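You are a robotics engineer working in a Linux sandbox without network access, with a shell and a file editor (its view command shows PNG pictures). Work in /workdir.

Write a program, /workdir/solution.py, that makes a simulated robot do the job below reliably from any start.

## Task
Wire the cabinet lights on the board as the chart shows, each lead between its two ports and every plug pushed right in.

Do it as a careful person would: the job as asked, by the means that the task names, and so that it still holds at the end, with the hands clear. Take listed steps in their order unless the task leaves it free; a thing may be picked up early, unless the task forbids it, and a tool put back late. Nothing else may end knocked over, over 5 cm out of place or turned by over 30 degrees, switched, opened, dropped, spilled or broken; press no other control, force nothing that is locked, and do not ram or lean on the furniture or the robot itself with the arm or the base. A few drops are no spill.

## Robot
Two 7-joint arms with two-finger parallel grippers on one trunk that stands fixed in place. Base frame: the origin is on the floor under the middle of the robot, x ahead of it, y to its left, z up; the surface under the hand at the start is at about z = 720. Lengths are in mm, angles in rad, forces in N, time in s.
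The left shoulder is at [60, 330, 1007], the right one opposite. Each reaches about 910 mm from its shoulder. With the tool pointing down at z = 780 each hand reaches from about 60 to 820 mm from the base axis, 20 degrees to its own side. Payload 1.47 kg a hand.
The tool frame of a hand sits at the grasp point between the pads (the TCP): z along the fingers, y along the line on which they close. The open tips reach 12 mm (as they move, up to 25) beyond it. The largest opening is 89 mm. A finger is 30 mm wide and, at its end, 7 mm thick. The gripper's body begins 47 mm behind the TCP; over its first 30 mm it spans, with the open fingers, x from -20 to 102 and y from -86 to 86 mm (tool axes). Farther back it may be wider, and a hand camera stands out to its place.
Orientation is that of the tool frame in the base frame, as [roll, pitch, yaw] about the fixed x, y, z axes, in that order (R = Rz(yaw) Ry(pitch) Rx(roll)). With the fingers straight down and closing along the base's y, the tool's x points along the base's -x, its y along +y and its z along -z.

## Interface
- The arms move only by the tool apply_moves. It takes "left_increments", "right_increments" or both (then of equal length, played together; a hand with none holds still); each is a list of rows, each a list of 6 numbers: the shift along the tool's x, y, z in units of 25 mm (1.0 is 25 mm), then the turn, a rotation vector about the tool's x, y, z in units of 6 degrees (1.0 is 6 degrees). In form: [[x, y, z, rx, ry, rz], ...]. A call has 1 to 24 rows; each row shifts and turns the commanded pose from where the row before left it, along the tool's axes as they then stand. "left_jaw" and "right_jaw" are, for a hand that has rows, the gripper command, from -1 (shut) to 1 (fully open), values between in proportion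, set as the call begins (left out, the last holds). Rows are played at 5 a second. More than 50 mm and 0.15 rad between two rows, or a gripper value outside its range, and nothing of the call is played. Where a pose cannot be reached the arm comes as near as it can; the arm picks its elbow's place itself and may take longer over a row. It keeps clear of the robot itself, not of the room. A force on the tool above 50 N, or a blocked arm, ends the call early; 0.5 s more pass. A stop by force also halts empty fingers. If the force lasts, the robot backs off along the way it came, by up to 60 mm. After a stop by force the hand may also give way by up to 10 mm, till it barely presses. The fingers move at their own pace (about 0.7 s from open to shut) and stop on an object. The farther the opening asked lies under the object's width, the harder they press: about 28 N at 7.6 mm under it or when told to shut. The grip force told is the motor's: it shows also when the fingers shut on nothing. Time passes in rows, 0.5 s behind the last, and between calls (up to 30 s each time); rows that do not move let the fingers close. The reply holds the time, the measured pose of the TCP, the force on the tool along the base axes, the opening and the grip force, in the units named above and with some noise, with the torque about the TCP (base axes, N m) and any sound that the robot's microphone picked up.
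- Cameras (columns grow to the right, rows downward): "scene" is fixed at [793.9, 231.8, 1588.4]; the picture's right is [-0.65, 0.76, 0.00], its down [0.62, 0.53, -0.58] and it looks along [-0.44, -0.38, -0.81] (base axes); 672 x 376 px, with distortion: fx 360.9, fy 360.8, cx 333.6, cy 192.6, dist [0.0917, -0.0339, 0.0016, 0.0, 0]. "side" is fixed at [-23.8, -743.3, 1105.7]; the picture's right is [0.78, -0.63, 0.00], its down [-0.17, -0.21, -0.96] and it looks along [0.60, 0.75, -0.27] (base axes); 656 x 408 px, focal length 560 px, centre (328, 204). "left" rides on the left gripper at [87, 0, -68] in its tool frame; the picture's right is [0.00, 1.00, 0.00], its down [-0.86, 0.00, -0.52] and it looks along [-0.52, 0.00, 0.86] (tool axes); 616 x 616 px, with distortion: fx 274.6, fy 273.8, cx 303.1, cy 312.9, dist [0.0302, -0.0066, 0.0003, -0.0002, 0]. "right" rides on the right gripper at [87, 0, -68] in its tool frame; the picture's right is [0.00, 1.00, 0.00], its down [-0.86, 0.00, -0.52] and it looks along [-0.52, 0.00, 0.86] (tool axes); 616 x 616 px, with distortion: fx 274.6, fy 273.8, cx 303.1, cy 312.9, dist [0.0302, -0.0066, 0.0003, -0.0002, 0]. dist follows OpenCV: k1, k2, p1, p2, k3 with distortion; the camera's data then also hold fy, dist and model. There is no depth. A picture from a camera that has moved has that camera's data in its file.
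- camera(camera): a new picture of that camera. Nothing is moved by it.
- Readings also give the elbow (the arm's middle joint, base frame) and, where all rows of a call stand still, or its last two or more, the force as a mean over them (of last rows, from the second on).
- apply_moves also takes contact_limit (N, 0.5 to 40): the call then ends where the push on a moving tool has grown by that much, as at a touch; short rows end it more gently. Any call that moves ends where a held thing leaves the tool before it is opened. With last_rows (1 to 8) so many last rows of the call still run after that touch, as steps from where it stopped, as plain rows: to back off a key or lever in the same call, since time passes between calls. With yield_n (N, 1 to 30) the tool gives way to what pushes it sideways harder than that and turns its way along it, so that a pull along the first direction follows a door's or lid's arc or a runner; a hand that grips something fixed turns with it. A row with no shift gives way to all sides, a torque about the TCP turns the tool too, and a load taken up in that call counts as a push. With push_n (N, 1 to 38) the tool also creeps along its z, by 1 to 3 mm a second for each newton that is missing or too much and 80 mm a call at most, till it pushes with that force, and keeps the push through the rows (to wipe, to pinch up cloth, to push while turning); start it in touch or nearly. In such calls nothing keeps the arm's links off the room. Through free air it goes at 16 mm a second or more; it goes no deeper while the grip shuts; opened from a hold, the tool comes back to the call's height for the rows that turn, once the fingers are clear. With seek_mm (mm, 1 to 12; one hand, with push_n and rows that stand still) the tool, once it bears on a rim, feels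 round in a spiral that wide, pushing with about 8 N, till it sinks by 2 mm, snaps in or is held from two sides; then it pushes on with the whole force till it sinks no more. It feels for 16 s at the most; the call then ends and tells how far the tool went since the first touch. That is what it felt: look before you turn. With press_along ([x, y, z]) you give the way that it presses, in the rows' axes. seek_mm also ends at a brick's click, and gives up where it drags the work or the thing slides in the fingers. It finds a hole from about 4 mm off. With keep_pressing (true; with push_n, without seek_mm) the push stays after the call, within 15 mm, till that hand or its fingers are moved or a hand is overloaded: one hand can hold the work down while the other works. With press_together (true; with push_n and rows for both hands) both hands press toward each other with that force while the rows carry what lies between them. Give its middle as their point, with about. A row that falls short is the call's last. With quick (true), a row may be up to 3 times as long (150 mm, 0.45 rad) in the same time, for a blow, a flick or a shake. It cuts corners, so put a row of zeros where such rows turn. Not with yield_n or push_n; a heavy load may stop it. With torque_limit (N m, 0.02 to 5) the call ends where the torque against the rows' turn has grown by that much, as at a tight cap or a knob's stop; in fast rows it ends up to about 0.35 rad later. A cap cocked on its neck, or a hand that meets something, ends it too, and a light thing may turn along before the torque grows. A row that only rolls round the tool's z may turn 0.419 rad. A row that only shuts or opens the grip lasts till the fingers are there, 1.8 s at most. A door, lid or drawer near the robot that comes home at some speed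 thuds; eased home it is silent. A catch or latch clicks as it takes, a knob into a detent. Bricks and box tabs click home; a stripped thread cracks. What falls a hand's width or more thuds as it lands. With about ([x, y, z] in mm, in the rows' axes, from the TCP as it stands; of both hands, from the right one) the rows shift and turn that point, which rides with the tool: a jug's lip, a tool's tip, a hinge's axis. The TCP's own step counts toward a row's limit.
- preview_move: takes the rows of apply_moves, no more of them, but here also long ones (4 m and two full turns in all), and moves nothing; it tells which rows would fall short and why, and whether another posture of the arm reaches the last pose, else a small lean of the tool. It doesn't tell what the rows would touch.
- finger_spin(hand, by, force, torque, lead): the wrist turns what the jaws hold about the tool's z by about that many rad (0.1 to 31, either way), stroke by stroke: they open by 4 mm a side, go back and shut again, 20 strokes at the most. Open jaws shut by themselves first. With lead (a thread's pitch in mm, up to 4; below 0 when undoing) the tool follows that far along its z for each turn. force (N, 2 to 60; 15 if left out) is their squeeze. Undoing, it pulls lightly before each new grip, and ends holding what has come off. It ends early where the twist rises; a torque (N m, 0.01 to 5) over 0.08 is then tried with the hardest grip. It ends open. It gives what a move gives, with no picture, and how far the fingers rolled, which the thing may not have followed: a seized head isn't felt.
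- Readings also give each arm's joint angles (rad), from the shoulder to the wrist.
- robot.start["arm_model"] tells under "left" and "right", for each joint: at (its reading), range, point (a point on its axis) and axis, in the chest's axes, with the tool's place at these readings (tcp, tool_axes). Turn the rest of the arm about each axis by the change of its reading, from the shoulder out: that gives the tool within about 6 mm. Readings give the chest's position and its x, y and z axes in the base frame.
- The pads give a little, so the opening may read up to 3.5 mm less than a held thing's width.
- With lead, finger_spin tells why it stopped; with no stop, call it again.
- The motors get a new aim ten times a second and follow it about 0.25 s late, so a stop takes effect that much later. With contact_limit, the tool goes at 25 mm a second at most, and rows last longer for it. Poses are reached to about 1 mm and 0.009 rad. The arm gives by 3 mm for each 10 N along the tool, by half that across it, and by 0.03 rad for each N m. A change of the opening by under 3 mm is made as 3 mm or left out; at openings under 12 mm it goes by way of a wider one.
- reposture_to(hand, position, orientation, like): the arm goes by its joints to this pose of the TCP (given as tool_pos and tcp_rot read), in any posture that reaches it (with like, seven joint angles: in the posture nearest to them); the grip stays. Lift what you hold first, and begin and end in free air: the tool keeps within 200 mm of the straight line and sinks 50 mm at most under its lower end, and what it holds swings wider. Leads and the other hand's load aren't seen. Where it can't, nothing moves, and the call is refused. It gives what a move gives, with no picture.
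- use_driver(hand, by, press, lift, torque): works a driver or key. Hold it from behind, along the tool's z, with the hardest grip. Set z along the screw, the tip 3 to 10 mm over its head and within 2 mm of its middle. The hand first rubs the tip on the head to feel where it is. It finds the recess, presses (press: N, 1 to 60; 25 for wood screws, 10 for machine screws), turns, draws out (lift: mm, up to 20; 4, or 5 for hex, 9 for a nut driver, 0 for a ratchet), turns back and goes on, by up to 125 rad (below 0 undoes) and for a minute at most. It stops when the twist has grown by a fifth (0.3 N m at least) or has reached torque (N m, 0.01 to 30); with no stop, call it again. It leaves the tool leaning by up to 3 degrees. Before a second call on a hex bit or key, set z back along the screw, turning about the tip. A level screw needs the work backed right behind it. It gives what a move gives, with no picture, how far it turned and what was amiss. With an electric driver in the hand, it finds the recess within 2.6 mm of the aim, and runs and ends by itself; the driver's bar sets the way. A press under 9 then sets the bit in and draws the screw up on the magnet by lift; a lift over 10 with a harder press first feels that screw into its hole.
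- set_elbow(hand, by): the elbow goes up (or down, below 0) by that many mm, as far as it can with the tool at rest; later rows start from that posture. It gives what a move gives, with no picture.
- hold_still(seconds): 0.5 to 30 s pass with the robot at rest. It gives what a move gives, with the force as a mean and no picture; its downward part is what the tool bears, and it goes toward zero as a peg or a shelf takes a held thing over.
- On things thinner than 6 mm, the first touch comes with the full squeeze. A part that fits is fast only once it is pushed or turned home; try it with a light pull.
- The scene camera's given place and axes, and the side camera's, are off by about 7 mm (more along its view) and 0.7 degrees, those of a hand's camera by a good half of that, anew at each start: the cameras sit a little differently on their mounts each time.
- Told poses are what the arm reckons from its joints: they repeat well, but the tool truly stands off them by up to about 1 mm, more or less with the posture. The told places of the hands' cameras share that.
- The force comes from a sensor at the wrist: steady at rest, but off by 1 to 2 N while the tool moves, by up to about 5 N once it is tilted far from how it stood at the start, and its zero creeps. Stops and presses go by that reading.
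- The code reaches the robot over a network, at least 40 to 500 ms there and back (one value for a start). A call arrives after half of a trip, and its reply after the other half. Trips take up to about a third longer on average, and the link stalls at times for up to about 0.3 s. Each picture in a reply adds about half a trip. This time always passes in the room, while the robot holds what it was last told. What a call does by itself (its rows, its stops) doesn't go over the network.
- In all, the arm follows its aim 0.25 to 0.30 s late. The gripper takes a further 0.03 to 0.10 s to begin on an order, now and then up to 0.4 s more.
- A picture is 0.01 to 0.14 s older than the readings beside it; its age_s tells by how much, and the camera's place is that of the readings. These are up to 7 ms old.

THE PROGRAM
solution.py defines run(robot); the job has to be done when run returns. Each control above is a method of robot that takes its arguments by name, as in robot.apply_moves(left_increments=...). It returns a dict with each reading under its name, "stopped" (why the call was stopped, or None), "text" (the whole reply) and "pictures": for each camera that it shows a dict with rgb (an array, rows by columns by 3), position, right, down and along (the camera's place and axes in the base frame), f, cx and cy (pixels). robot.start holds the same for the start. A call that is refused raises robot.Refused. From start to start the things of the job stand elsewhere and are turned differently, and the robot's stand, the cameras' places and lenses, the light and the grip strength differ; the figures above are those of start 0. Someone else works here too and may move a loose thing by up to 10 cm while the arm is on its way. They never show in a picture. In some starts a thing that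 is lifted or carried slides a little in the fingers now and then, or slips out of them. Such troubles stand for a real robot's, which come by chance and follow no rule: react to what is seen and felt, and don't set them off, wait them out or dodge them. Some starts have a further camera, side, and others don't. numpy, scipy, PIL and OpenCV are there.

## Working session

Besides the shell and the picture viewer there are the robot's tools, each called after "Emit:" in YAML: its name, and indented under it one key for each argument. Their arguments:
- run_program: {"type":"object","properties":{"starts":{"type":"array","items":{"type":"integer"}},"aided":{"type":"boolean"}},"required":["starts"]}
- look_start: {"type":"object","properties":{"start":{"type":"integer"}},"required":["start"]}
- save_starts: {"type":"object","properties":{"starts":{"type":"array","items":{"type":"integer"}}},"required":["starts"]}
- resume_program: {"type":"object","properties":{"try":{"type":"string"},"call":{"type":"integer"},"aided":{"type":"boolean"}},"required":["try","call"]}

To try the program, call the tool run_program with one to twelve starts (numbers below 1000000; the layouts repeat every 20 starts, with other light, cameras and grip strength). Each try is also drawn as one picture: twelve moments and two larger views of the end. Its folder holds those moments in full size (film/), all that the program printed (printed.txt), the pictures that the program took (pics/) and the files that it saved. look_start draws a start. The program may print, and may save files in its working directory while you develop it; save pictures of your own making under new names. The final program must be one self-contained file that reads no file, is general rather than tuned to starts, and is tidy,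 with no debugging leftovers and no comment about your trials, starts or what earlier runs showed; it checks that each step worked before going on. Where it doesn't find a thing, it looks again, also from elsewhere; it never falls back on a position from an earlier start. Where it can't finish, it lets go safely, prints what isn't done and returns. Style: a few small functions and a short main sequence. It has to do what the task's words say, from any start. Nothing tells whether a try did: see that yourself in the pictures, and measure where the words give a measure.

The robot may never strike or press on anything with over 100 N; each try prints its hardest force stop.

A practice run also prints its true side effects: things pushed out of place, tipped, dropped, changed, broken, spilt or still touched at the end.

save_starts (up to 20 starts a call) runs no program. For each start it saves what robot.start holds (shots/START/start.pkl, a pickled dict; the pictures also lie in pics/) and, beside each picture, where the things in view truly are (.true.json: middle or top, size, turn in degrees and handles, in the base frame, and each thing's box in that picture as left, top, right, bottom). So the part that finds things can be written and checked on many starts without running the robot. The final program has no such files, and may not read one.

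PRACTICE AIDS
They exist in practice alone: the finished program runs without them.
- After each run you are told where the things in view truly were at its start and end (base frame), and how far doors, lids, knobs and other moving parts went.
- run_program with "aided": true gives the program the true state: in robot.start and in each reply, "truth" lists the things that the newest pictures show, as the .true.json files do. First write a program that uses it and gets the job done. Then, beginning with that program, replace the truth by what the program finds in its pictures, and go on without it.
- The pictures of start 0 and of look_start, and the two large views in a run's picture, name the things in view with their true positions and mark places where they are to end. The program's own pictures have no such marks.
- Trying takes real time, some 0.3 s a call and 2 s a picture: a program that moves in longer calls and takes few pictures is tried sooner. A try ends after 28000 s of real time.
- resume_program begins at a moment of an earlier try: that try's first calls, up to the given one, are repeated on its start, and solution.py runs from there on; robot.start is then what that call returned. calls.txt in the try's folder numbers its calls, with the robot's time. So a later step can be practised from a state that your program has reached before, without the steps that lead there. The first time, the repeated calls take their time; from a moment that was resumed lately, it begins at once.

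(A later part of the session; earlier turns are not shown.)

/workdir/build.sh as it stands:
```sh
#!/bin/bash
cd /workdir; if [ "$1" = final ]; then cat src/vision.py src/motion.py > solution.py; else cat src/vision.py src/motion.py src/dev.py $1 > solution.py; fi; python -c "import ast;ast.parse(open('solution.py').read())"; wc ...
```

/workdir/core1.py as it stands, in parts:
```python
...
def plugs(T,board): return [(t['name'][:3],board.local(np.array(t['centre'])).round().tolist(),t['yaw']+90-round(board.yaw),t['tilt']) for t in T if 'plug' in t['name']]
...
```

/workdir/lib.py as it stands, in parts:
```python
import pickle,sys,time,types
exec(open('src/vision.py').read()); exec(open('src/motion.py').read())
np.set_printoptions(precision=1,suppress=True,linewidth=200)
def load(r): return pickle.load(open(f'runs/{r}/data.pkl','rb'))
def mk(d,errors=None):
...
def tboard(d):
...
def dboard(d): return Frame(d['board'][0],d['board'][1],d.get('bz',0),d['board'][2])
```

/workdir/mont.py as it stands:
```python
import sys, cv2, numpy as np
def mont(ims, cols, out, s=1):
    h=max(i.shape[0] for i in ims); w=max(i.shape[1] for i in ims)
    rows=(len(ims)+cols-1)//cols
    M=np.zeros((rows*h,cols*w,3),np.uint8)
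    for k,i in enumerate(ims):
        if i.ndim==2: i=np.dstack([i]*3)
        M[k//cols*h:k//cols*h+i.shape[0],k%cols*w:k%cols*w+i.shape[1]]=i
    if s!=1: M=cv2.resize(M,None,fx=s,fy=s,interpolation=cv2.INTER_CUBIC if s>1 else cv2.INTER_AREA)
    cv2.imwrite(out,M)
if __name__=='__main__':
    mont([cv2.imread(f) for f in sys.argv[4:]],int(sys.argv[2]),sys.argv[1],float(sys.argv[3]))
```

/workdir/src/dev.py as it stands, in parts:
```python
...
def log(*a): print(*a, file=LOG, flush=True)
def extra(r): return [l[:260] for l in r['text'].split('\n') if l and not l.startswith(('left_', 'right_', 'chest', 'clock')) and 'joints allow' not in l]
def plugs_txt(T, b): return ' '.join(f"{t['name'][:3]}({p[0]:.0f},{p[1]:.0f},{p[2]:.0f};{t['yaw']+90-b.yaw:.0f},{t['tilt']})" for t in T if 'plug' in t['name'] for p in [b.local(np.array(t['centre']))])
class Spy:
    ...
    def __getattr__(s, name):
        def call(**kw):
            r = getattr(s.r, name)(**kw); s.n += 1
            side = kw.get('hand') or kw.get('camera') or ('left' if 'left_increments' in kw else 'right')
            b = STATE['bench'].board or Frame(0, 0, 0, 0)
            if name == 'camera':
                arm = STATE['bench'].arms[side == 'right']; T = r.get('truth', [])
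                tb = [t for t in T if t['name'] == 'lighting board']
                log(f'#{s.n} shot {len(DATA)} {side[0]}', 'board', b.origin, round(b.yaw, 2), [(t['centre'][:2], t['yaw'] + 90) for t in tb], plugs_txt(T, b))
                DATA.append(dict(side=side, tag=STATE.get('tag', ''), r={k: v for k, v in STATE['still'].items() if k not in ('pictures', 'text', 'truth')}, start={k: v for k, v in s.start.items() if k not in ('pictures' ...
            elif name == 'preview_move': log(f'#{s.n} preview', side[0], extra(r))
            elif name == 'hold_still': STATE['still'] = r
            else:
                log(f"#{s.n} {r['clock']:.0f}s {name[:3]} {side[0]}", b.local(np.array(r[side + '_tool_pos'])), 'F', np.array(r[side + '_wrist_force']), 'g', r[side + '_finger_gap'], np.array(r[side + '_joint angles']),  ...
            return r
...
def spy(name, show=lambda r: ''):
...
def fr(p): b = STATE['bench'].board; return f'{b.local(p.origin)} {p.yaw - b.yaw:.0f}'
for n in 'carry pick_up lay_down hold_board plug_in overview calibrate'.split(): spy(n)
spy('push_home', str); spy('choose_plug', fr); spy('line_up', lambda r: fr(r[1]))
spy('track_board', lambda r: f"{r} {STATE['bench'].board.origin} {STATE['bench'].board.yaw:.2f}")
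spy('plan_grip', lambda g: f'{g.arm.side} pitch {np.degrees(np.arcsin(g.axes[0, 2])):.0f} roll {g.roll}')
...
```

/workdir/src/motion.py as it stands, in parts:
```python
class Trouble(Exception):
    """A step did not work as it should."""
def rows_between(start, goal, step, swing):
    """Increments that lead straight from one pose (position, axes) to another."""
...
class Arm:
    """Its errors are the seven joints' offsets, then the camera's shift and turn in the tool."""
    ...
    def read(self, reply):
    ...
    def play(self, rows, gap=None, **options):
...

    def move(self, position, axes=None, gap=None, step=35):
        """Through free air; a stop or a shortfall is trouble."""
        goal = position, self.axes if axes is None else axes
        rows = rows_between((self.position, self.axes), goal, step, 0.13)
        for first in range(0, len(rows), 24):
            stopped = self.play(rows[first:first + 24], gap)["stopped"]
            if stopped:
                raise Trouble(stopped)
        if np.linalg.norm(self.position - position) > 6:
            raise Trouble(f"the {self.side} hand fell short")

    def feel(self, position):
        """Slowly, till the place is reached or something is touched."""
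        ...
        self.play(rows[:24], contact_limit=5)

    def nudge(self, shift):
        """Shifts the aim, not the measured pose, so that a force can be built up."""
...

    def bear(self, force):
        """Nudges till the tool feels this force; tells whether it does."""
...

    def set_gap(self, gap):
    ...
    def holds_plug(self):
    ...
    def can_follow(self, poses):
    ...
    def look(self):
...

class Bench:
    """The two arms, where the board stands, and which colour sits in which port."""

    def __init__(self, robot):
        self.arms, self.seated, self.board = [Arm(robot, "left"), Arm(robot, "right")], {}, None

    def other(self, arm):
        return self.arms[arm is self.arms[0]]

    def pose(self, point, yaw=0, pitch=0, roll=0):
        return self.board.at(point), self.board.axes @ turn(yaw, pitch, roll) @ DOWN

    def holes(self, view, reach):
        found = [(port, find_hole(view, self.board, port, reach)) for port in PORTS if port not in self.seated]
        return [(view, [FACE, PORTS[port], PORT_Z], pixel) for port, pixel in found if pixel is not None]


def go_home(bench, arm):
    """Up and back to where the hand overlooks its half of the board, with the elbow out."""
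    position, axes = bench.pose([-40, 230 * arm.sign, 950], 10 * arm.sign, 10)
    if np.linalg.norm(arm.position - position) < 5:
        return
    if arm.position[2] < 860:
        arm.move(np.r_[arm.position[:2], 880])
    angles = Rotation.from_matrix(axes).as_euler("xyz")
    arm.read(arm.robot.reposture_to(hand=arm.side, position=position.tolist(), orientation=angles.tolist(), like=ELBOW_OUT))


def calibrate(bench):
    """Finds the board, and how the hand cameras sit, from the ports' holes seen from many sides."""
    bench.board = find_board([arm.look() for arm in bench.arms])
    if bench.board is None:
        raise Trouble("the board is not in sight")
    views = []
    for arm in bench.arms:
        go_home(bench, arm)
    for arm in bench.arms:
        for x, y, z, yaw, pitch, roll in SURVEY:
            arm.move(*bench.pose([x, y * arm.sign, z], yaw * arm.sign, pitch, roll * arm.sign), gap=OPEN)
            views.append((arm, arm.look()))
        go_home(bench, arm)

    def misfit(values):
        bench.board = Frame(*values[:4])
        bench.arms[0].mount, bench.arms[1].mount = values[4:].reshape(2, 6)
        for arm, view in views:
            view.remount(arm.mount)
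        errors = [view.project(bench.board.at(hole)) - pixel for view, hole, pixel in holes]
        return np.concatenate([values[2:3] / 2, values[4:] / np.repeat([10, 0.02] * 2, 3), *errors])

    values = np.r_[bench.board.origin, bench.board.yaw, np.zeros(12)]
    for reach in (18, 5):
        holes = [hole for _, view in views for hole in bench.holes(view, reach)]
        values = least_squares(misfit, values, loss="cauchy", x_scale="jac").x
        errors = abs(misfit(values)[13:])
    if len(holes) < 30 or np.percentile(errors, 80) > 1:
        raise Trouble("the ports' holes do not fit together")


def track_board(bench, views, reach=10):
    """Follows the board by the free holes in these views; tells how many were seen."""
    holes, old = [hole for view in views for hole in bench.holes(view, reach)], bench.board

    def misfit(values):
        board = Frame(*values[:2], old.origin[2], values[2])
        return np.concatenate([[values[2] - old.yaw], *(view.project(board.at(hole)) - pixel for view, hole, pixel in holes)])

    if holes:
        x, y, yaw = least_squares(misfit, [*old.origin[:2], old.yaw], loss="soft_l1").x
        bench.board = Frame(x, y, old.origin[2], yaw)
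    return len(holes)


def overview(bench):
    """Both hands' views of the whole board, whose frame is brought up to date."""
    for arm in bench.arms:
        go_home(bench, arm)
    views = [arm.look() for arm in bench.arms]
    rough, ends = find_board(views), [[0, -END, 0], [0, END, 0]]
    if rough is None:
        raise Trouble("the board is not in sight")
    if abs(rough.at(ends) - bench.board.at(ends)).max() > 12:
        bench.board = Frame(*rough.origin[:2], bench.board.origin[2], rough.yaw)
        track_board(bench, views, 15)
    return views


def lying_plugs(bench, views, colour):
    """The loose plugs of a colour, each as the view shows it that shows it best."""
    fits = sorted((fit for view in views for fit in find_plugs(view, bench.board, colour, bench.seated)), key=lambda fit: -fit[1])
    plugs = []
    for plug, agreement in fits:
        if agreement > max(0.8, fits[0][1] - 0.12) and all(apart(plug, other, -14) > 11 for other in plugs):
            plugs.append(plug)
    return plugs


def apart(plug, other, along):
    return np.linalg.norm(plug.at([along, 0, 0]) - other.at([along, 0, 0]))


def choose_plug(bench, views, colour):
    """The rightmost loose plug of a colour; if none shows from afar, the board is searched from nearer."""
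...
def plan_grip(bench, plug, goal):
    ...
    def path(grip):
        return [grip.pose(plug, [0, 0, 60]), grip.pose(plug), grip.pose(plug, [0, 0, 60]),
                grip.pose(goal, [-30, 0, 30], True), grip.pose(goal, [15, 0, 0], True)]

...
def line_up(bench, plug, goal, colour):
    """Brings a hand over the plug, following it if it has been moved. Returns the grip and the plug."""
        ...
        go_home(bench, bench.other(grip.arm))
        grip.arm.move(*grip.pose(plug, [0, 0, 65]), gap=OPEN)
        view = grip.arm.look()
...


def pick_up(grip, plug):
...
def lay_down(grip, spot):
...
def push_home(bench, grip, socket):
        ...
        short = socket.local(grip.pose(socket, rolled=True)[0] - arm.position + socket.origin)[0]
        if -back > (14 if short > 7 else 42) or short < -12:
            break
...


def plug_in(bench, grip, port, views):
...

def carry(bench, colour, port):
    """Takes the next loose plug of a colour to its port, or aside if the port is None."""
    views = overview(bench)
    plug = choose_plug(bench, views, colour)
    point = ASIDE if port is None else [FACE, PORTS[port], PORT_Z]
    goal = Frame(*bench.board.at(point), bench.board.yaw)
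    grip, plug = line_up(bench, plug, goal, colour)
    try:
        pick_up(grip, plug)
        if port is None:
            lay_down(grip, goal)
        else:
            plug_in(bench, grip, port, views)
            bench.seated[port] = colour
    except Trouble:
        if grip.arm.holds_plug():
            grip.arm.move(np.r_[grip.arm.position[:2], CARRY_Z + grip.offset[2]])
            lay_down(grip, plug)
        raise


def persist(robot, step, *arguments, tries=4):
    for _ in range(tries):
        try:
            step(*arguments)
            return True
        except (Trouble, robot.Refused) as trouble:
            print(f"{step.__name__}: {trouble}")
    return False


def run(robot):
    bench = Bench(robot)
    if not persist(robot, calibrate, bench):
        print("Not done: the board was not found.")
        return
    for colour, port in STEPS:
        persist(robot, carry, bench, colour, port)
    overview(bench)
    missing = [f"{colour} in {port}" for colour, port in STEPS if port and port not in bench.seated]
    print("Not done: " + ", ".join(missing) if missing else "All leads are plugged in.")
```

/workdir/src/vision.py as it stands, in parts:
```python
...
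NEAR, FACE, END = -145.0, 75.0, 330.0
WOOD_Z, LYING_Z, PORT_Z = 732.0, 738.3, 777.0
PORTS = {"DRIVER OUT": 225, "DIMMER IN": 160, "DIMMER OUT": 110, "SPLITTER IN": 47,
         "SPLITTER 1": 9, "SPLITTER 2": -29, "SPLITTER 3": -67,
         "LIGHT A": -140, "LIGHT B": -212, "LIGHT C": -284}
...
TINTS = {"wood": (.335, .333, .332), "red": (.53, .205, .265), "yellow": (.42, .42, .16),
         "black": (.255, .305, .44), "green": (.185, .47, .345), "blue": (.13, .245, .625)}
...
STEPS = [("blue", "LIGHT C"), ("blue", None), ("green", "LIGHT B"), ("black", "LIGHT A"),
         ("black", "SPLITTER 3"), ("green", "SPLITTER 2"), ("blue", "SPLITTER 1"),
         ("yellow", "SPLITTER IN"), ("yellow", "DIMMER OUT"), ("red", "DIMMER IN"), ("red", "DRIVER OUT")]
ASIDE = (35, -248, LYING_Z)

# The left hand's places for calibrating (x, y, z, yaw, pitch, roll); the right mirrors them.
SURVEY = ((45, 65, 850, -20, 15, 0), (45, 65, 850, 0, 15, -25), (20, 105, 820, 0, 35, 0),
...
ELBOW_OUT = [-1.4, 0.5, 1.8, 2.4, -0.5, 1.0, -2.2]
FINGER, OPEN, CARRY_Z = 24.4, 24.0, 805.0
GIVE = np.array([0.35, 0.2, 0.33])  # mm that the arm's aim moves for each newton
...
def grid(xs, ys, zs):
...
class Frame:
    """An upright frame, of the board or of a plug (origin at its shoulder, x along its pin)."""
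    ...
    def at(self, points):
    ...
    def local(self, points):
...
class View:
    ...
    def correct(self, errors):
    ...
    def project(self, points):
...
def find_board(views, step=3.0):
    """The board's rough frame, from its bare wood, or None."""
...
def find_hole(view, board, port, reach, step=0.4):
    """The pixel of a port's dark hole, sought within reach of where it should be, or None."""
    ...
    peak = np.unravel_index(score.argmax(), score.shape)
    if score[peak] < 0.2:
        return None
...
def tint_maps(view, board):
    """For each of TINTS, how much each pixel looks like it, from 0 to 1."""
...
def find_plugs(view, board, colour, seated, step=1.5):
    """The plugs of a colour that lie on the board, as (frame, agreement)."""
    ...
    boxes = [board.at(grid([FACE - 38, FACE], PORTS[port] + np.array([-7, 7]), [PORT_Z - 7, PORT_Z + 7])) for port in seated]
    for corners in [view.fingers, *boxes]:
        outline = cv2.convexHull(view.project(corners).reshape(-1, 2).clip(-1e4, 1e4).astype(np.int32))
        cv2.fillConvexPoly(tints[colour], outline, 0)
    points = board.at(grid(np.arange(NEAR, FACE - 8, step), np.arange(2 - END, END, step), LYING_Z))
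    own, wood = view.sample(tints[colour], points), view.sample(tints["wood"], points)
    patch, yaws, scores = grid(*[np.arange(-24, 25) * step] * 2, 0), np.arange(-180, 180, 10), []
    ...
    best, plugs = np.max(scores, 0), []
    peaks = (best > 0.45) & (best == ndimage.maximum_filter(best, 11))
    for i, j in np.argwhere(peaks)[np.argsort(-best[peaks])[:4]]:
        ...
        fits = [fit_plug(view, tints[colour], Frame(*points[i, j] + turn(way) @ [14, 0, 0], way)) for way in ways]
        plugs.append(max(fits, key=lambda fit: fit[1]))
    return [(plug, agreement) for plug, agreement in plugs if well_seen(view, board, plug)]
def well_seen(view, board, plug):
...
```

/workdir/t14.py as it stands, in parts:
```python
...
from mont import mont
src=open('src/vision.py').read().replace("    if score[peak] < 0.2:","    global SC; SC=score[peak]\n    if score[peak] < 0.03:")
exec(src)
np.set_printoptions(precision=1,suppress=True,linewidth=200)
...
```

```bash
cd /workdir && nproc && cat > ev.py <<'EOF'
"""ev.py colours runs... : plug detector against truth"""
import os; os.environ['OMP_NUM_THREADS']=os.environ['OPENBLAS_NUM_THREADS']='1'
from lib import *
cv2.setNumThreads(1)
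from multiprocessing import Pool
cols=list(TINTS)[1:] if sys.argv[1]=='all' else sys.argv[1].split(',')
J=[]
for r in sys.argv[2:]:
    D=pickle.load(open('ds/a.pkl','rb')) if r=='a' else load(r)
    J+=[(r,i,d) for i,d in enumerate(D) if d['T'] and d['tag'] not in('held','before','pushed','pulled','calibrate','hold_board','plug_in') and not(r=='009_start21' and d['side']=='left')]
def one(k):
    r,i,d=J[k]; res=[]
    v=mk(d); b=dboard(d); tb=tboard(d)
    if tb and np.hypot(*(tb.origin-b.origin)[:2])>4: b=tb
    for col in cols:
        T=[t for t in d['T'] if t['name']==col+' plug']
        seated=[p for p in PORTS for t in T if np.linalg.norm(b.local(np.array(t['centre']))-[60,PORTS[p],777])<12]
        F=find_plugs(v,b,col,seated); used=set()
        for t in [t for t in T if t['centre'][2]<745]:
            c=np.array(t['centre']); uv=v.project(c)
            m=[(k,f,s) for k,(f,s) in enumerate(F) if np.linalg.norm(f.at([-15,0,0])-c)<8]
            if m:
                k,f,s=max(m,key=lambda q:q[2]); used|={q[0] for q in m}
                res.append((f'{r}:{i}',col,'hit',s,*f.local(c)[:2],(f.yaw-t['yaw']-90+180)%360-180,np.linalg.norm(c-v.eye),*uv,d['tag']))
            elif well_seen(v,b,Frame(*c,0)) and uv.min()>60 and uv[0]<556 and uv[1]<330: res.append((f'{r}:{i}',col,'miss',0,0,0,0,np.linalg.norm(c-v.eye),*uv,d['tag']))
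        for k,(f,s) in enumerate(F):
            if k not in used: res.append((f'{r}:{i}',col,'false',s,*b.local(f.origin)[:2],f.yaw,0,*v.project(f.origin),d['tag']))
    return res
t0=time.time(); res=sum(Pool().map(one,range(len(J)),4),[]); print(len(J),'views',round(time.time()-t0),'s')
for col in cols:
    H=np.array([r[3:7] for r in res if r[1]==col and r[2]=='hit'])
    print(col,len(H),'score%',np.percentile(H[:,0]*100,[0,5,50]),'u',np.percentile(H[:,1],[0,5,50,95,100]),'v',np.percentile(H[:,2],[0,50,100]),'yaw',np.percentile(H[:,3],[0,5,50,95,100]))
bad=[r for r in res if r[2]=='miss' or r[2]=='false' and r[3]>.75 or r[2]=='hit' and (r[3]<.8 or abs(r[6])>10 or abs(r[4]+15)>4)]
print(len(bad),{k:sum(r[2]==k for r in bad) for k in('miss','false','hit')})
for r in bad[:int(os.environ.get('N',16))]: print(*[round(x,2 if j==3 else None) if isinstance(x,float) else x for j,x in enumerate(r)])
EOF
cat > t13.py <<'EOF'
from lib import *
from mont import mont
ims=[]; col=sys.argv[1]
for a in sys.argv[2:]:
    r,i=a.split(':'); d=(pickle.load(open('ds/a.pkl','rb')) if r=='a' else load(r))[int(i)]
    v=mk(d); b=dboard(d)
    tm=tint_maps(v,b)[col]; im=v.rgb[...,::-1].copy()
    F=find_plugs(v,b,col,d.get('seated',{}))
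    for f,s in F: cv2.polylines(im,[v.project(f.at([[0,0,0],[-46,0,0]])).astype(np.int32)],False,(255,0,255),1)
    ims+=[x[130:430,130:490] for x in (im,(tm*255).astype(np.uint8))]
    print(a,[(b.local(f.origin).round().tolist()[:2],round(f.yaw-b.yaw),round(float(s),2)) for f,s in F])
mont(ims,4,'v/a.png')
EOF
ALL="a 008_start0 009_start21 009_start26 009_start30 009_start31"; N=30 python ev.py black $ALL; python t13.py black 009_start30:31 009_start31:31
```

```text
2
406 views 82 s
black 365 score% [77.5 88.2 93.4] u [-22.7 -15.5 -13.7 -11.7 -10. ] v [-3.4 -0.2  3.8] yaw [-171.7   -2.2    0.4    2.6    3.8]
23 {'miss': 6, 'false': 9, 'hit': 8}
a:4 black hit 0.96 -11 -1 1 156 274 264 survey
a:26 black miss 0 0 0 0 170 146 252 survey
a:45 black hit 0.78 -13 -1 0 185 108 102 survey
a:48 black hit 0.94 -10 -3 -3 175 138 246 survey
a:70 black miss 0 0 0 0 159 118 246 survey
a:92 black hit 0.97 -10 -1 2 143 266 256 survey
a:143 black hit 0.89 -11 3 1 219 516 300 above
a:149 black hit 0.89 -10 2 2 187 420 297 above
008_start0:51 black false 0.86 48 7 172 0 87 258 overview
008_start0:59 black false 0.86 49 4 -183 0 82 260 overview
008_start0:63 black false 0.86 49 5 -183 0 85 259 overview
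009_start21:34 black false 0.8 4 8 -174 0 586 255 plan_grip
009_start26:57 black false 0.86 52 5 -192 0 82 255 overview
009_start26:61 black false 0.85 53 4 -191 0 81 256 overview
009_start26:65 black false 0.86 52 4 -191 0 80 256 overview
009_start26:68 black false 0.86 53 5 -191 0 80 256 overview
009_start26:72 black false 0.84 51 5 -188 0 81 254 overview
009_start30:20 black hit 0.87 -23 -1 -172 238 579 298 plan_grip
009_start30:60 black miss 0 0 0 0 356 60 213 overview
009_start31:23 black hit 0.91 -10 2 1 215 505 298 plan_grip
009_start31:67 black miss 0 0 0 0 365 67 214 overview
009_start31:71 black miss 0 0 0 0 364 70 216 overview
009_start31:75 black miss 0 0 0 0 364 67 215 overview
009_start30:31 [([-1.0, 6.0], 60, 0.79)]
009_start31:31 [([6.0, 16.0], 60, 0.88), ([-44.0, -51.0], 84, -0.02)]
```

View /workdir/v/a.png

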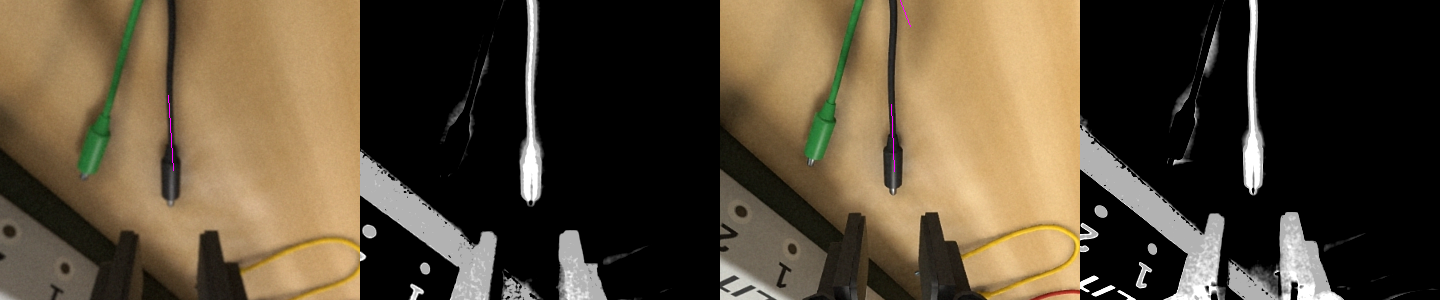

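```bash
cd /workdir && cat > t20.py <<'EOF'
from lib import *
from mont import mont
src=open('src/vision.py').read().replace("    peaks = (best","    global G; G=(own,best,points,scores,tints[colour])\n    peaks = (best").replace("        plugs.append(max(","        print(board.local(points[i,j]),yaw,round(best[i,j],2),[(board.local(f.origin),round(s,2)) for f,s in fits])\n        plugs.append(max(")
exec(src)
d=load('009_start30')[31]; v=mk(d); b=dboard(d)
print(d['seated']); find_plugs(v,b,'black',d['seated'])
own,best,points,scores,t=G
mont([cv2.resize((np.clip(x[40:,180:280],0,1)*255).astype(np.uint8),None,fx=3,fy=3) for x in(own,best)]+[(t[130:430,130:490]*255).astype(np.uint8)],3,'v/a.png')
EOF
python t20.py
```

```text
{'LIGHT C': 'blue', 'LIGHT B': 'green', 'LIGHT A': 'black'}
[ -7.   -4.  738.3] 60 0.78 [(array([ -1.3,   6.3, 738.3]), np.float64(0.79)), (array([-15.8, -23. , 738.3]), np.float64(0.67))]
[-50.5 -89.5 738.3] -100 0.45 [(array([ -53.2, -101.5,  738.3]), np.float64(0.32)), (array([-43.7, -53.2, 738.3]), np.float64(0.28))]
```

View /workdir/v/a.png

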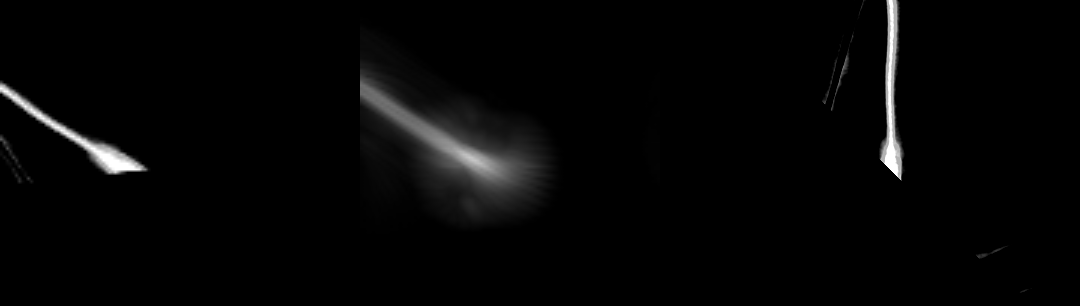

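```bash
cd /workdir && python - <<'EOF'
v=open('src/vision.py').read()
old=v[v.index('    for corners in [view.fingers'):v.index('    points = board.at(grid(np.arange(NEAR, FACE - 8')]
new='''    for corners in [view.fingers, *boxes]:
        pixels = view.project(corners).reshape(-1, 2)
        if abs(pixels).max() < 2000:
            cv2.fillConvexPoly(tints[colour], cv2.convexHull(pixels.astype(np.int32)), 0)
'''
open('src/vision.py','w').write(v.replace(old,new))
EOF
python t13.py black 009_start30:31 009_start31:31 009_start26:31; grep -c "heard: pop" runs/00[89]*/log.txt; cat > t21.py <<'EOF'
from lib import *
import re
D=load('011_start21'); L=open('runs/011_start21/log.txt').read().split('\n'); k=0
for a,l in zip(L,L[1:]):
    m=re.match(r'#\d+ shot (\d+)',l); p=re.match(r'#\d+ \d+s app \w \[(.*?)\]',a)
    if m and p:
        d=D[int(m[1])]; s=dboard(d).local(np.array(d['r'][d['side']+'_tool_pos'])); g=np.round(s/5)*5
        print(np.array(p[1].split(),float)-s, s-g, end=' | '); k+=1
        if k%4==0: print()
EOF
python t21.py
```

```text
009_start30:31 [([10.0, 21.0], 57, 0.97)]
009_start31:31 [([13.0, 24.0], 58, 0.95), ([-44.0, -51.0], 84, -0.02)]
009_start26:31 [([10.0, 20.0], 58, 0.96)]
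runs/008_start0/log.txt:0
runs/009_start21/log.txt:0
runs/009_start26/log.txt:0
runs/009_start30/log.txt:0
runs/009_start31/log.txt:0
[0.7 0.5 0.1] [1.  0.2 0.1] | [-1.2 -0.5  0.8] [ 0.4 -0.2  0.4] | [0.1 0.1 0.1] [-1.  -0.3  0.1] | [ 0.3  1.  -0.7] [0.1 0.2 0.1] | 
[-0.2 -0.4  0.3] [ 0.3 -0.2 -0.3] | [0.2 0.  0. ] [-0.7  0.3  0.1] | [-0.2 -0.4  0.1] [ 0.6  0.2 -0.2] | [-0.1  0.3  0. ] [-0.1 -0.2  0.6] | 
[-0.4  0.2 -0.5] [ 0.2 -0.1 -0.4] | [ 0.2  0.4 -0.4] [ 0.1  0.5 -0.1] | [-0.2 -0.2 -0.1] [ 0.3 -0.6  0.3] | [0.3 0.2 0.5] [0.4 2.2 0.2] | 
[ 0.1  0.4 -0.6] [-1.1  0.3 -0.6] | [-0.2  0.3  0.8] [ 0.2 -0.3 -0.5] | [-0.4  0.  -0.5] [ 0.4 -0.5 -0.9] | [-0.8  0.4  0.7] [ 0.4 -0.3  0.7] | 
[ 0.1 -0.2  0.4] [-0.2  0.4 -1. ] | [-0.  -0.2  0.1] [ 0.1 -0.1  1. ] | [-0.1 -0.   0. ] [-0.6  0.  -0.2] | [-0.1  0.9  0.1] [-0.4 -0.1  0.4] | 
[-0.  -0.2 -0.3] [ 0.9  1.8 -0.4] | [-0.2  0.4  0. ] [-0.5  0.  -0.1] | [-0.2  0.1 -0.2] [ 0.2 -2.5  0.3] | [ 0.8 -1.  -0.1] [ 0.5 -0.1 -1.1] | 
[-0.2  0.2  0.1] [0.1 0.4 0.7] | [-1.  -0.2 -0.2] [ 0.1 -2.2 -0.5] | [-0.   0.  -0.2] [0.  0.1 0.2] | [ 0.1 -0.  -0.5] [0.4 0.9 0.7] | 
```

```bash
cd /workdir && python - <<'EOF'
v=open('src/vision.py').read()
old=v[v.index("# The left hand's places for calibrating"):v.index("DOWN = ")]
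new='''# The left hand's tilts (yaw, pitch, roll) and places along the board for calibrating; the right mirrors them.
SURVEY = list(product([(-30, 10, 0), (0, 15, -25), (0, 35, 0), (0, 7, 15), (50, 10, 0)], [30, 130, 225]))
ERROR_SIZES = np.repeat([0.02, 10, 0.02], [7, 3, 3])

'''
v=v.replace(old,new).replace("FINGER, OPEN, CARRY_Z = 24.4, 24.0, 805.0","FINGER, OPEN, HOVER, CARRY_Z = 24.4, 24.0, 75.0, 805.0")
open('src/vision.py','w').write(v)

m=open('src/motion.py').read()
def swap(a,b,new):
    global m
    i=m.index(a); j=m.index(b,i) if b else len(m)
    m=m[:i]+new+m[j:]
swap("    def move(self","    def feel(",'''    def move(self, position, axes=None, gap=None, step=35):
        """Through free air; a stop or a lasting shortfall is trouble."""
        goal = position, self.axes if axes is None else axes
        for _ in range(3):
            rows = rows_between((self.position, self.axes), goal, step, 0.13)
            stopped = self.play(rows[:24], gap)["stopped"]
            if stopped or len(rows) <= 24 and np.linalg.norm(self.position - position) < 4.5:
                break
        if stopped or np.linalg.norm(self.position - position) > 6:
            raise Trouble(stopped or f"the {self.side} hand fell short")

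''')
swap("    def nudge(self","    def bear(",'''    def nudge(self, shift, step=3):
        """Shifts the aim, not the measured pose, so that a force can be built up."""
        return self.play(rows_between((np.zeros(3), self.axes), (shift, self.axes), step, 0.13))

''')
swap("class Bench:","    def other(",'''class Bench:
    """The two arms, where the board stands, and the ports of the steps that are done."""

    def __init__(self, robot):
        self.arms, self.board, self.done = [Arm(robot, "left"), Arm(robot, "right")], None, set()

    def missing(self):
        return [(colour, port) for colour, port in STEPS if port and port not in self.done]

''')
m=m.replace("for port in PORTS if port not in self.seated]","for _, port in self.missing()]")
swap("def go_home(","def track_board(",'''def go_home(bench, arm):
    """Up and back to where the hand overlooks its half of the board, with the elbow out."""
    position, axes = bench.pose([-40, 230 * arm.sign, 950], 10 * arm.sign, 10)
    if arm.position[2] < 860 and arm.nudge([0, 0, 880 - arm.position[2]], step=25)["stopped"]:
        raise Trouble(f"the {arm.side} hand could not rise")
    if np.linalg.norm(arm.told - position) > 10:
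        angles = Rotation.from_matrix(axes).as_euler("xyz")
        arm.read(arm.robot.reposture_to(hand=arm.side, position=position.tolist(),
                                        orientation=angles.tolist(), like=ELBOW_OUT))


def survey(bench, arm):
    """Views of the ports from many places and tilts."""
    views = [arm.look()]
    for (yaw, pitch, roll), y in SURVEY:
        pose = bench.pose([35, y * arm.sign, 840], yaw * arm.sign, pitch, roll * arm.sign)
        if arm.can_follow([pose]):
            arm.move(*pose, gap=OPEN)
            views.append(arm.look())
    go_home(bench, arm)
    return views


def calibrate(bench):
    """Finds the board's frame, and the errors of the arms and their cameras, from the ports' holes."""
    bench.board = find_board([arm.look() for arm in bench.arms])
    if bench.board is None:
        raise Trouble("the board is not in sight")
    for arm in bench.arms:
        go_home(bench, arm)
    surveys = [survey(bench, arm) for arm in bench.arms]

    def misses(values):
        bench.board = Frame(*values[:4])
        for arm, views, errors in zip(bench.arms, surveys, values[4:].reshape(2, -1)):
            arm.errors = errors * ERROR_SIZES
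            for view in views:
                view.correct(arm.errors)
        return [hole_misses(bench.board, seen) for seen in holes]

    values = np.r_[bench.board.origin, bench.board.yaw, np.zeros(2 * len(ERROR_SIZES))]
    for reach, loss in ((18, "soft_l1"), (10, "cauchy"), (4, "cauchy")):
        holes = [bench.holes(views, reach) for views in surveys]
        values = least_squares(lambda v: np.concatenate([v[2:3], v[4:], *misses(v)]), values,
                               loss=loss, x_scale="jac").x
        left_over = misses(values)
    if any(len(miss) < 50 or np.percentile(abs(miss), 80) > 0.8 for miss in left_over):
        raise Trouble("the ports' holes do not fit together")


def hole_misses(board, holes):
    return np.ravel([view.project(board.at([FACE, PORTS[port], PORT_Z])) - pixel for view, port, pixel in holes])


''')
swap("    def holes(self","def go_home(",'''    def holes(self, views, reach):
        found = [(view, port, find_hole(view, self.board, port, reach)) for view in views for _, port in self.missing()]
        return [hole for hole in found if hole[2] is not None]


''')
swap("def track_board(","def lying_plugs(",'''def track_board(bench, views, reach=10):
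    """Follows the board by the free holes in these views."""
    holes, old = bench.holes(views, reach), bench.board

    def misfit(values):
        return np.r_[values[2] - old.yaw, hole_misses(Frame(*values[:2], old.origin[2], values[2]), holes)]

    x, y, yaw = least_squares(misfit, [*old.origin[:2], old.yaw], loss="soft_l1").x
    bench.board = Frame(x, y, old.origin[2], yaw)


def overview(bench):
    """Both hands' views of the whole board. Follows the board, and notes ports that are empty again."""
    for arm in bench.arms:
        go_home(bench, arm)
    views = [arm.look() for arm in bench.arms]
    rough, ends = find_board(views), [[0, -END, 0], [0, END, 0]]
    if rough is None:
        raise Trouble("the board is not in sight")
    if abs(rough.at(ends) - bench.board.at(ends)).max() > 12:
        bench.board = Frame(*rough.origin[:2], bench.board.origin[2], rough.yaw)
        track_board(bench, views, 15)
    for port in bench.done & set(PORTS):
        if any(find_hole(view, bench.board, port, 4) is not None for view in views):
            print(f"{port} is empty again")
            bench.done.remove(port)
    return views


''')
swap("def lying_plugs(","def apart(",'''def lying_plugs(bench, views, colour):
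    """The loose plugs of a colour, each from the view that shows it best."""
    fits = [fit for view in views for fit in find_plugs(view, bench.board, colour, bench.done & set(PORTS))]
    fits.sort(key=lambda fit: -fit[1])
    plugs = []
    for plug, agreement in fits:
        if agreement > max(0.8, fits[0][1] - 0.12) and all(apart(plug, other, -14) > 11 for other in plugs):
            plugs.append(plug)
    return plugs[:sum(loose == colour for loose, _ in bench.missing())]


''')
m=m.replace("grip.arm.move(*grip.pose(plug, [0, 0, 65]), gap=OPEN)","grip.arm.move(*grip.pose(plug, [0, 0, HOVER]), gap=OPEN)")
m=m.replace("[grip.pose(plug, [0, 0, 60]), grip.pose(plug), grip.pose(plug, [0, 0, 60]),","[grip.pose(plug, [0, 0, HOVER]), grip.pose(plug), grip.pose(plug, [0, 0, HOVER]),")
m=m.replace("or short < -12:","or short < -7:")
swap("def carry(",None,'''def carry(bench, colour, port):
    """Takes the next loose plug of a colour to its port, or aside if the port is None."""
    views = overview(bench)
    plug = choose_plug(bench, views, colour)
    point = ASIDE if port is None else [FACE, PORTS[port], PORT_Z]
    goal = Frame(*bench.board.at(point), bench.board.yaw)
    grip, plug = line_up(bench, plug, goal, colour)
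    try:
        pick_up(grip, plug)
        if port is None:
            lay_down(grip, goal)
        else:
            plug_in(bench, grip, port, views)
        bench.done.add(port)
    except Trouble:
        if grip.arm.holds_plug():
            grip.arm.move(np.r_[grip.arm.position[:2], CARRY_Z + grip.offset[2]], step=20)
            lay_down(grip, plug)
        raise
    finally:
        if grip.arm.gap < OPEN - 3:
            grip.arm.set_gap(OPEN)


def persist(robot, step, *arguments, tries=4):
    for _ in range(tries):
        try:
            step(*arguments)
            return True
        except (Trouble, robot.Refused) as trouble:
            print(f"{step.__name__}: {trouble}")
    return False


def run(robot):
    bench = Bench(robot)
    if persist(robot, calibrate, bench):
        for _ in range(2):
            for colour, port in STEPS:
                if port not in bench.done:
                    persist(robot, carry, bench, colour, port)
            persist(robot, overview, bench)
    missing = [f"{colour} in {port}" for colour, port in bench.missing()]
    print("Not done: " + ", ".join(missing) if missing else "All leads are plugged in.")
''')
open('src/motion.py','w').write(m)
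d=open('src/dev.py').read()
d=d.replace("seated=dict(STATE['bench'].seated)","seated=STATE['bench'].done & set(PORTS)")
d=d.replace("""spy('track_board', lambda r: f"{r} {""","""spy('track_board', lambda r: f"{""")
d=d.replace("for n in 'carry pick_up lay_down hold_board plug_in overview calibrate'.split(): spy(n)","for n in 'carry pick_up lay_down hold_board plug_in overview'.split(): spy(n)\nspy('calibrate', lambda r: [a.errors * np.repeat([1000, 1, 1000], [7, 3, 3]) for a in STATE['bench'].arms])")
d=d.replace("def extra(r): return [l[:260] for l in r['text'].split('\\n') if l and not l.startswith(('left_', 'right_', 'chest', 'clock'))","def extra(r): return [l[:260] for l in r['text'].split('\\n') if l and not l.startswith(('left_', 'right_', 'chest', 'clock', 'stops so far'))")
open('src/dev.py','w').write(d)
EOF
./build.sh; cat summ.py
cat > t22.py <<'EOF'
# hole finder on seated ports in overviews, and on empty ones
from lib import *
exec(open('src/vision.py').read().replace("    if score[peak] < 0.2:","    global SC; SC=score[peak]\n    if score[peak] < 0.2:"))
S=[];E=[]
for r in sys.argv[1:]:
    D=load(r)
    for i,d in enumerate(D):
        if d['tag']!='overview' or r=='009_start21' and d['side']=='left': continue
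        v=mk(d); b=dboard(d)
        for p in PORTS:
            SC=None; find_hole(v,b,p,4)
            if SC is not None and PORTS[p]*(1 if d['side']=='left' else -1)>0: (S if p in d['seated'] else E).append((round(float(SC),2),r,i,p))
            elif SC is not None and p in d['seated']: S.append((round(float(SC),2),r,i,p))
print(len(S),sorted(S)[-6:]); print(len(E),np.percentile([e[0] for e in E],[0,5,25,50])*100,sorted(E)[:8])
EOF
python t22.py 008_start0 009_start21 009_start26 009_start30 009_start31
```

```text
662 solution.py
import sys,re,numpy as np
for R in sys.argv[1:]:
    L=open(R+'/log.txt').read().split('\n'); print('==',R)
    line='';F=[];mode=''; el=[]
    for l in L:
        if l.startswith('>> carry'):
            if line: print(line)
            line=l[9:]+':'
        elif l.startswith('<< line_up'): line+=' at '+re.sub(r'\s+',' ',l[11:]).replace(' 738.3','').replace('[ ','[')
        elif l.startswith('<< plan_grip'): line+=' '+l[13].upper()+'/'.join(re.findall(r'-?\d+',l))
        elif l.startswith('>> push_home'): mode='push';F=[]
        elif l.startswith('<< push_home'):
            mode=''; line+=f" push {'ok' if 'True' in l else 'FAIL'} Fx{min(f[0] for f in F):.0f} Fy{max((f[1] for f in F),key=abs):.0f} Fz{max((f[2] for f in F),key=abs):.0f}" if F else ' push none'
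        elif l.startswith('!!') and not l.startswith('!! carry'): line+=' '+l[:110]
        elif l.startswith('#') and ' F [' in l:
            f=[float(x) for x in re.search(r' F \[(.*?)\]',l).group(1).split()]
            if mode: F.append(f)
            m=re.search(r'\[ *(-?\d+) +(-?\d+) +(\d+)\]',l)
            if m: el.append([int(x) for x in m.groups()])
            ex=l[l.rfind(']',0,m.end() if m else None)+1:].strip()
            if ex and ex!='heard: snap' and not ex.startswith('the arm'): line+=' {'+l.split()[0]+' '+ex[:90]+'}'
        elif l.startswith('Traceback') or 'Error' in l: line+=' '+l
    print(line)
    if el: el=np.array(el); print('elbow x',el[:,0].min(),'|y|',abs(el[:,1]).max(),'z',el[:,2].min())
374 [(0.12, '009_start30', 56, 'SPLITTER 1'), (0.12, '009_start31', 67, 'SPLITTER 1'), (0.13, '009_start31', 63, 'SPLITTER 1'), (0.14, '009_start31', 71, 'DIMMER IN'), (0.15, '009_start31', 59, 'SPLITTER 1'), (0.15, '009_start31', 59, 'SPLITTER 2')]
360 [26.  48.9 83.  92. ] [(0.26, '009_start30', 29, 'DRIVER OUT'), (0.29, '009_start30', 41, 'DRIVER OUT'), (0.31, '009_start30', 14, 'DRIVER OUT'), (0.31, '009_start30', 64, 'DRIVER OUT'), (0.33, '009_start30', 25, 'DRIVER OUT'), (0.33, '009_start30', 52, 'DRIVER OUT'), (0.35, '009_start30', 18, 'DRIVER OUT'), (0.35, '009_start30', 48, 'DRIVER OUT')]
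```

```bash
cd /workdir && sed -i 's/if score\[peak\] < 0.2:/if score[peak] < 0.25:/' src/vision.py && ./build.sh
```

```text
662 solution.py
```

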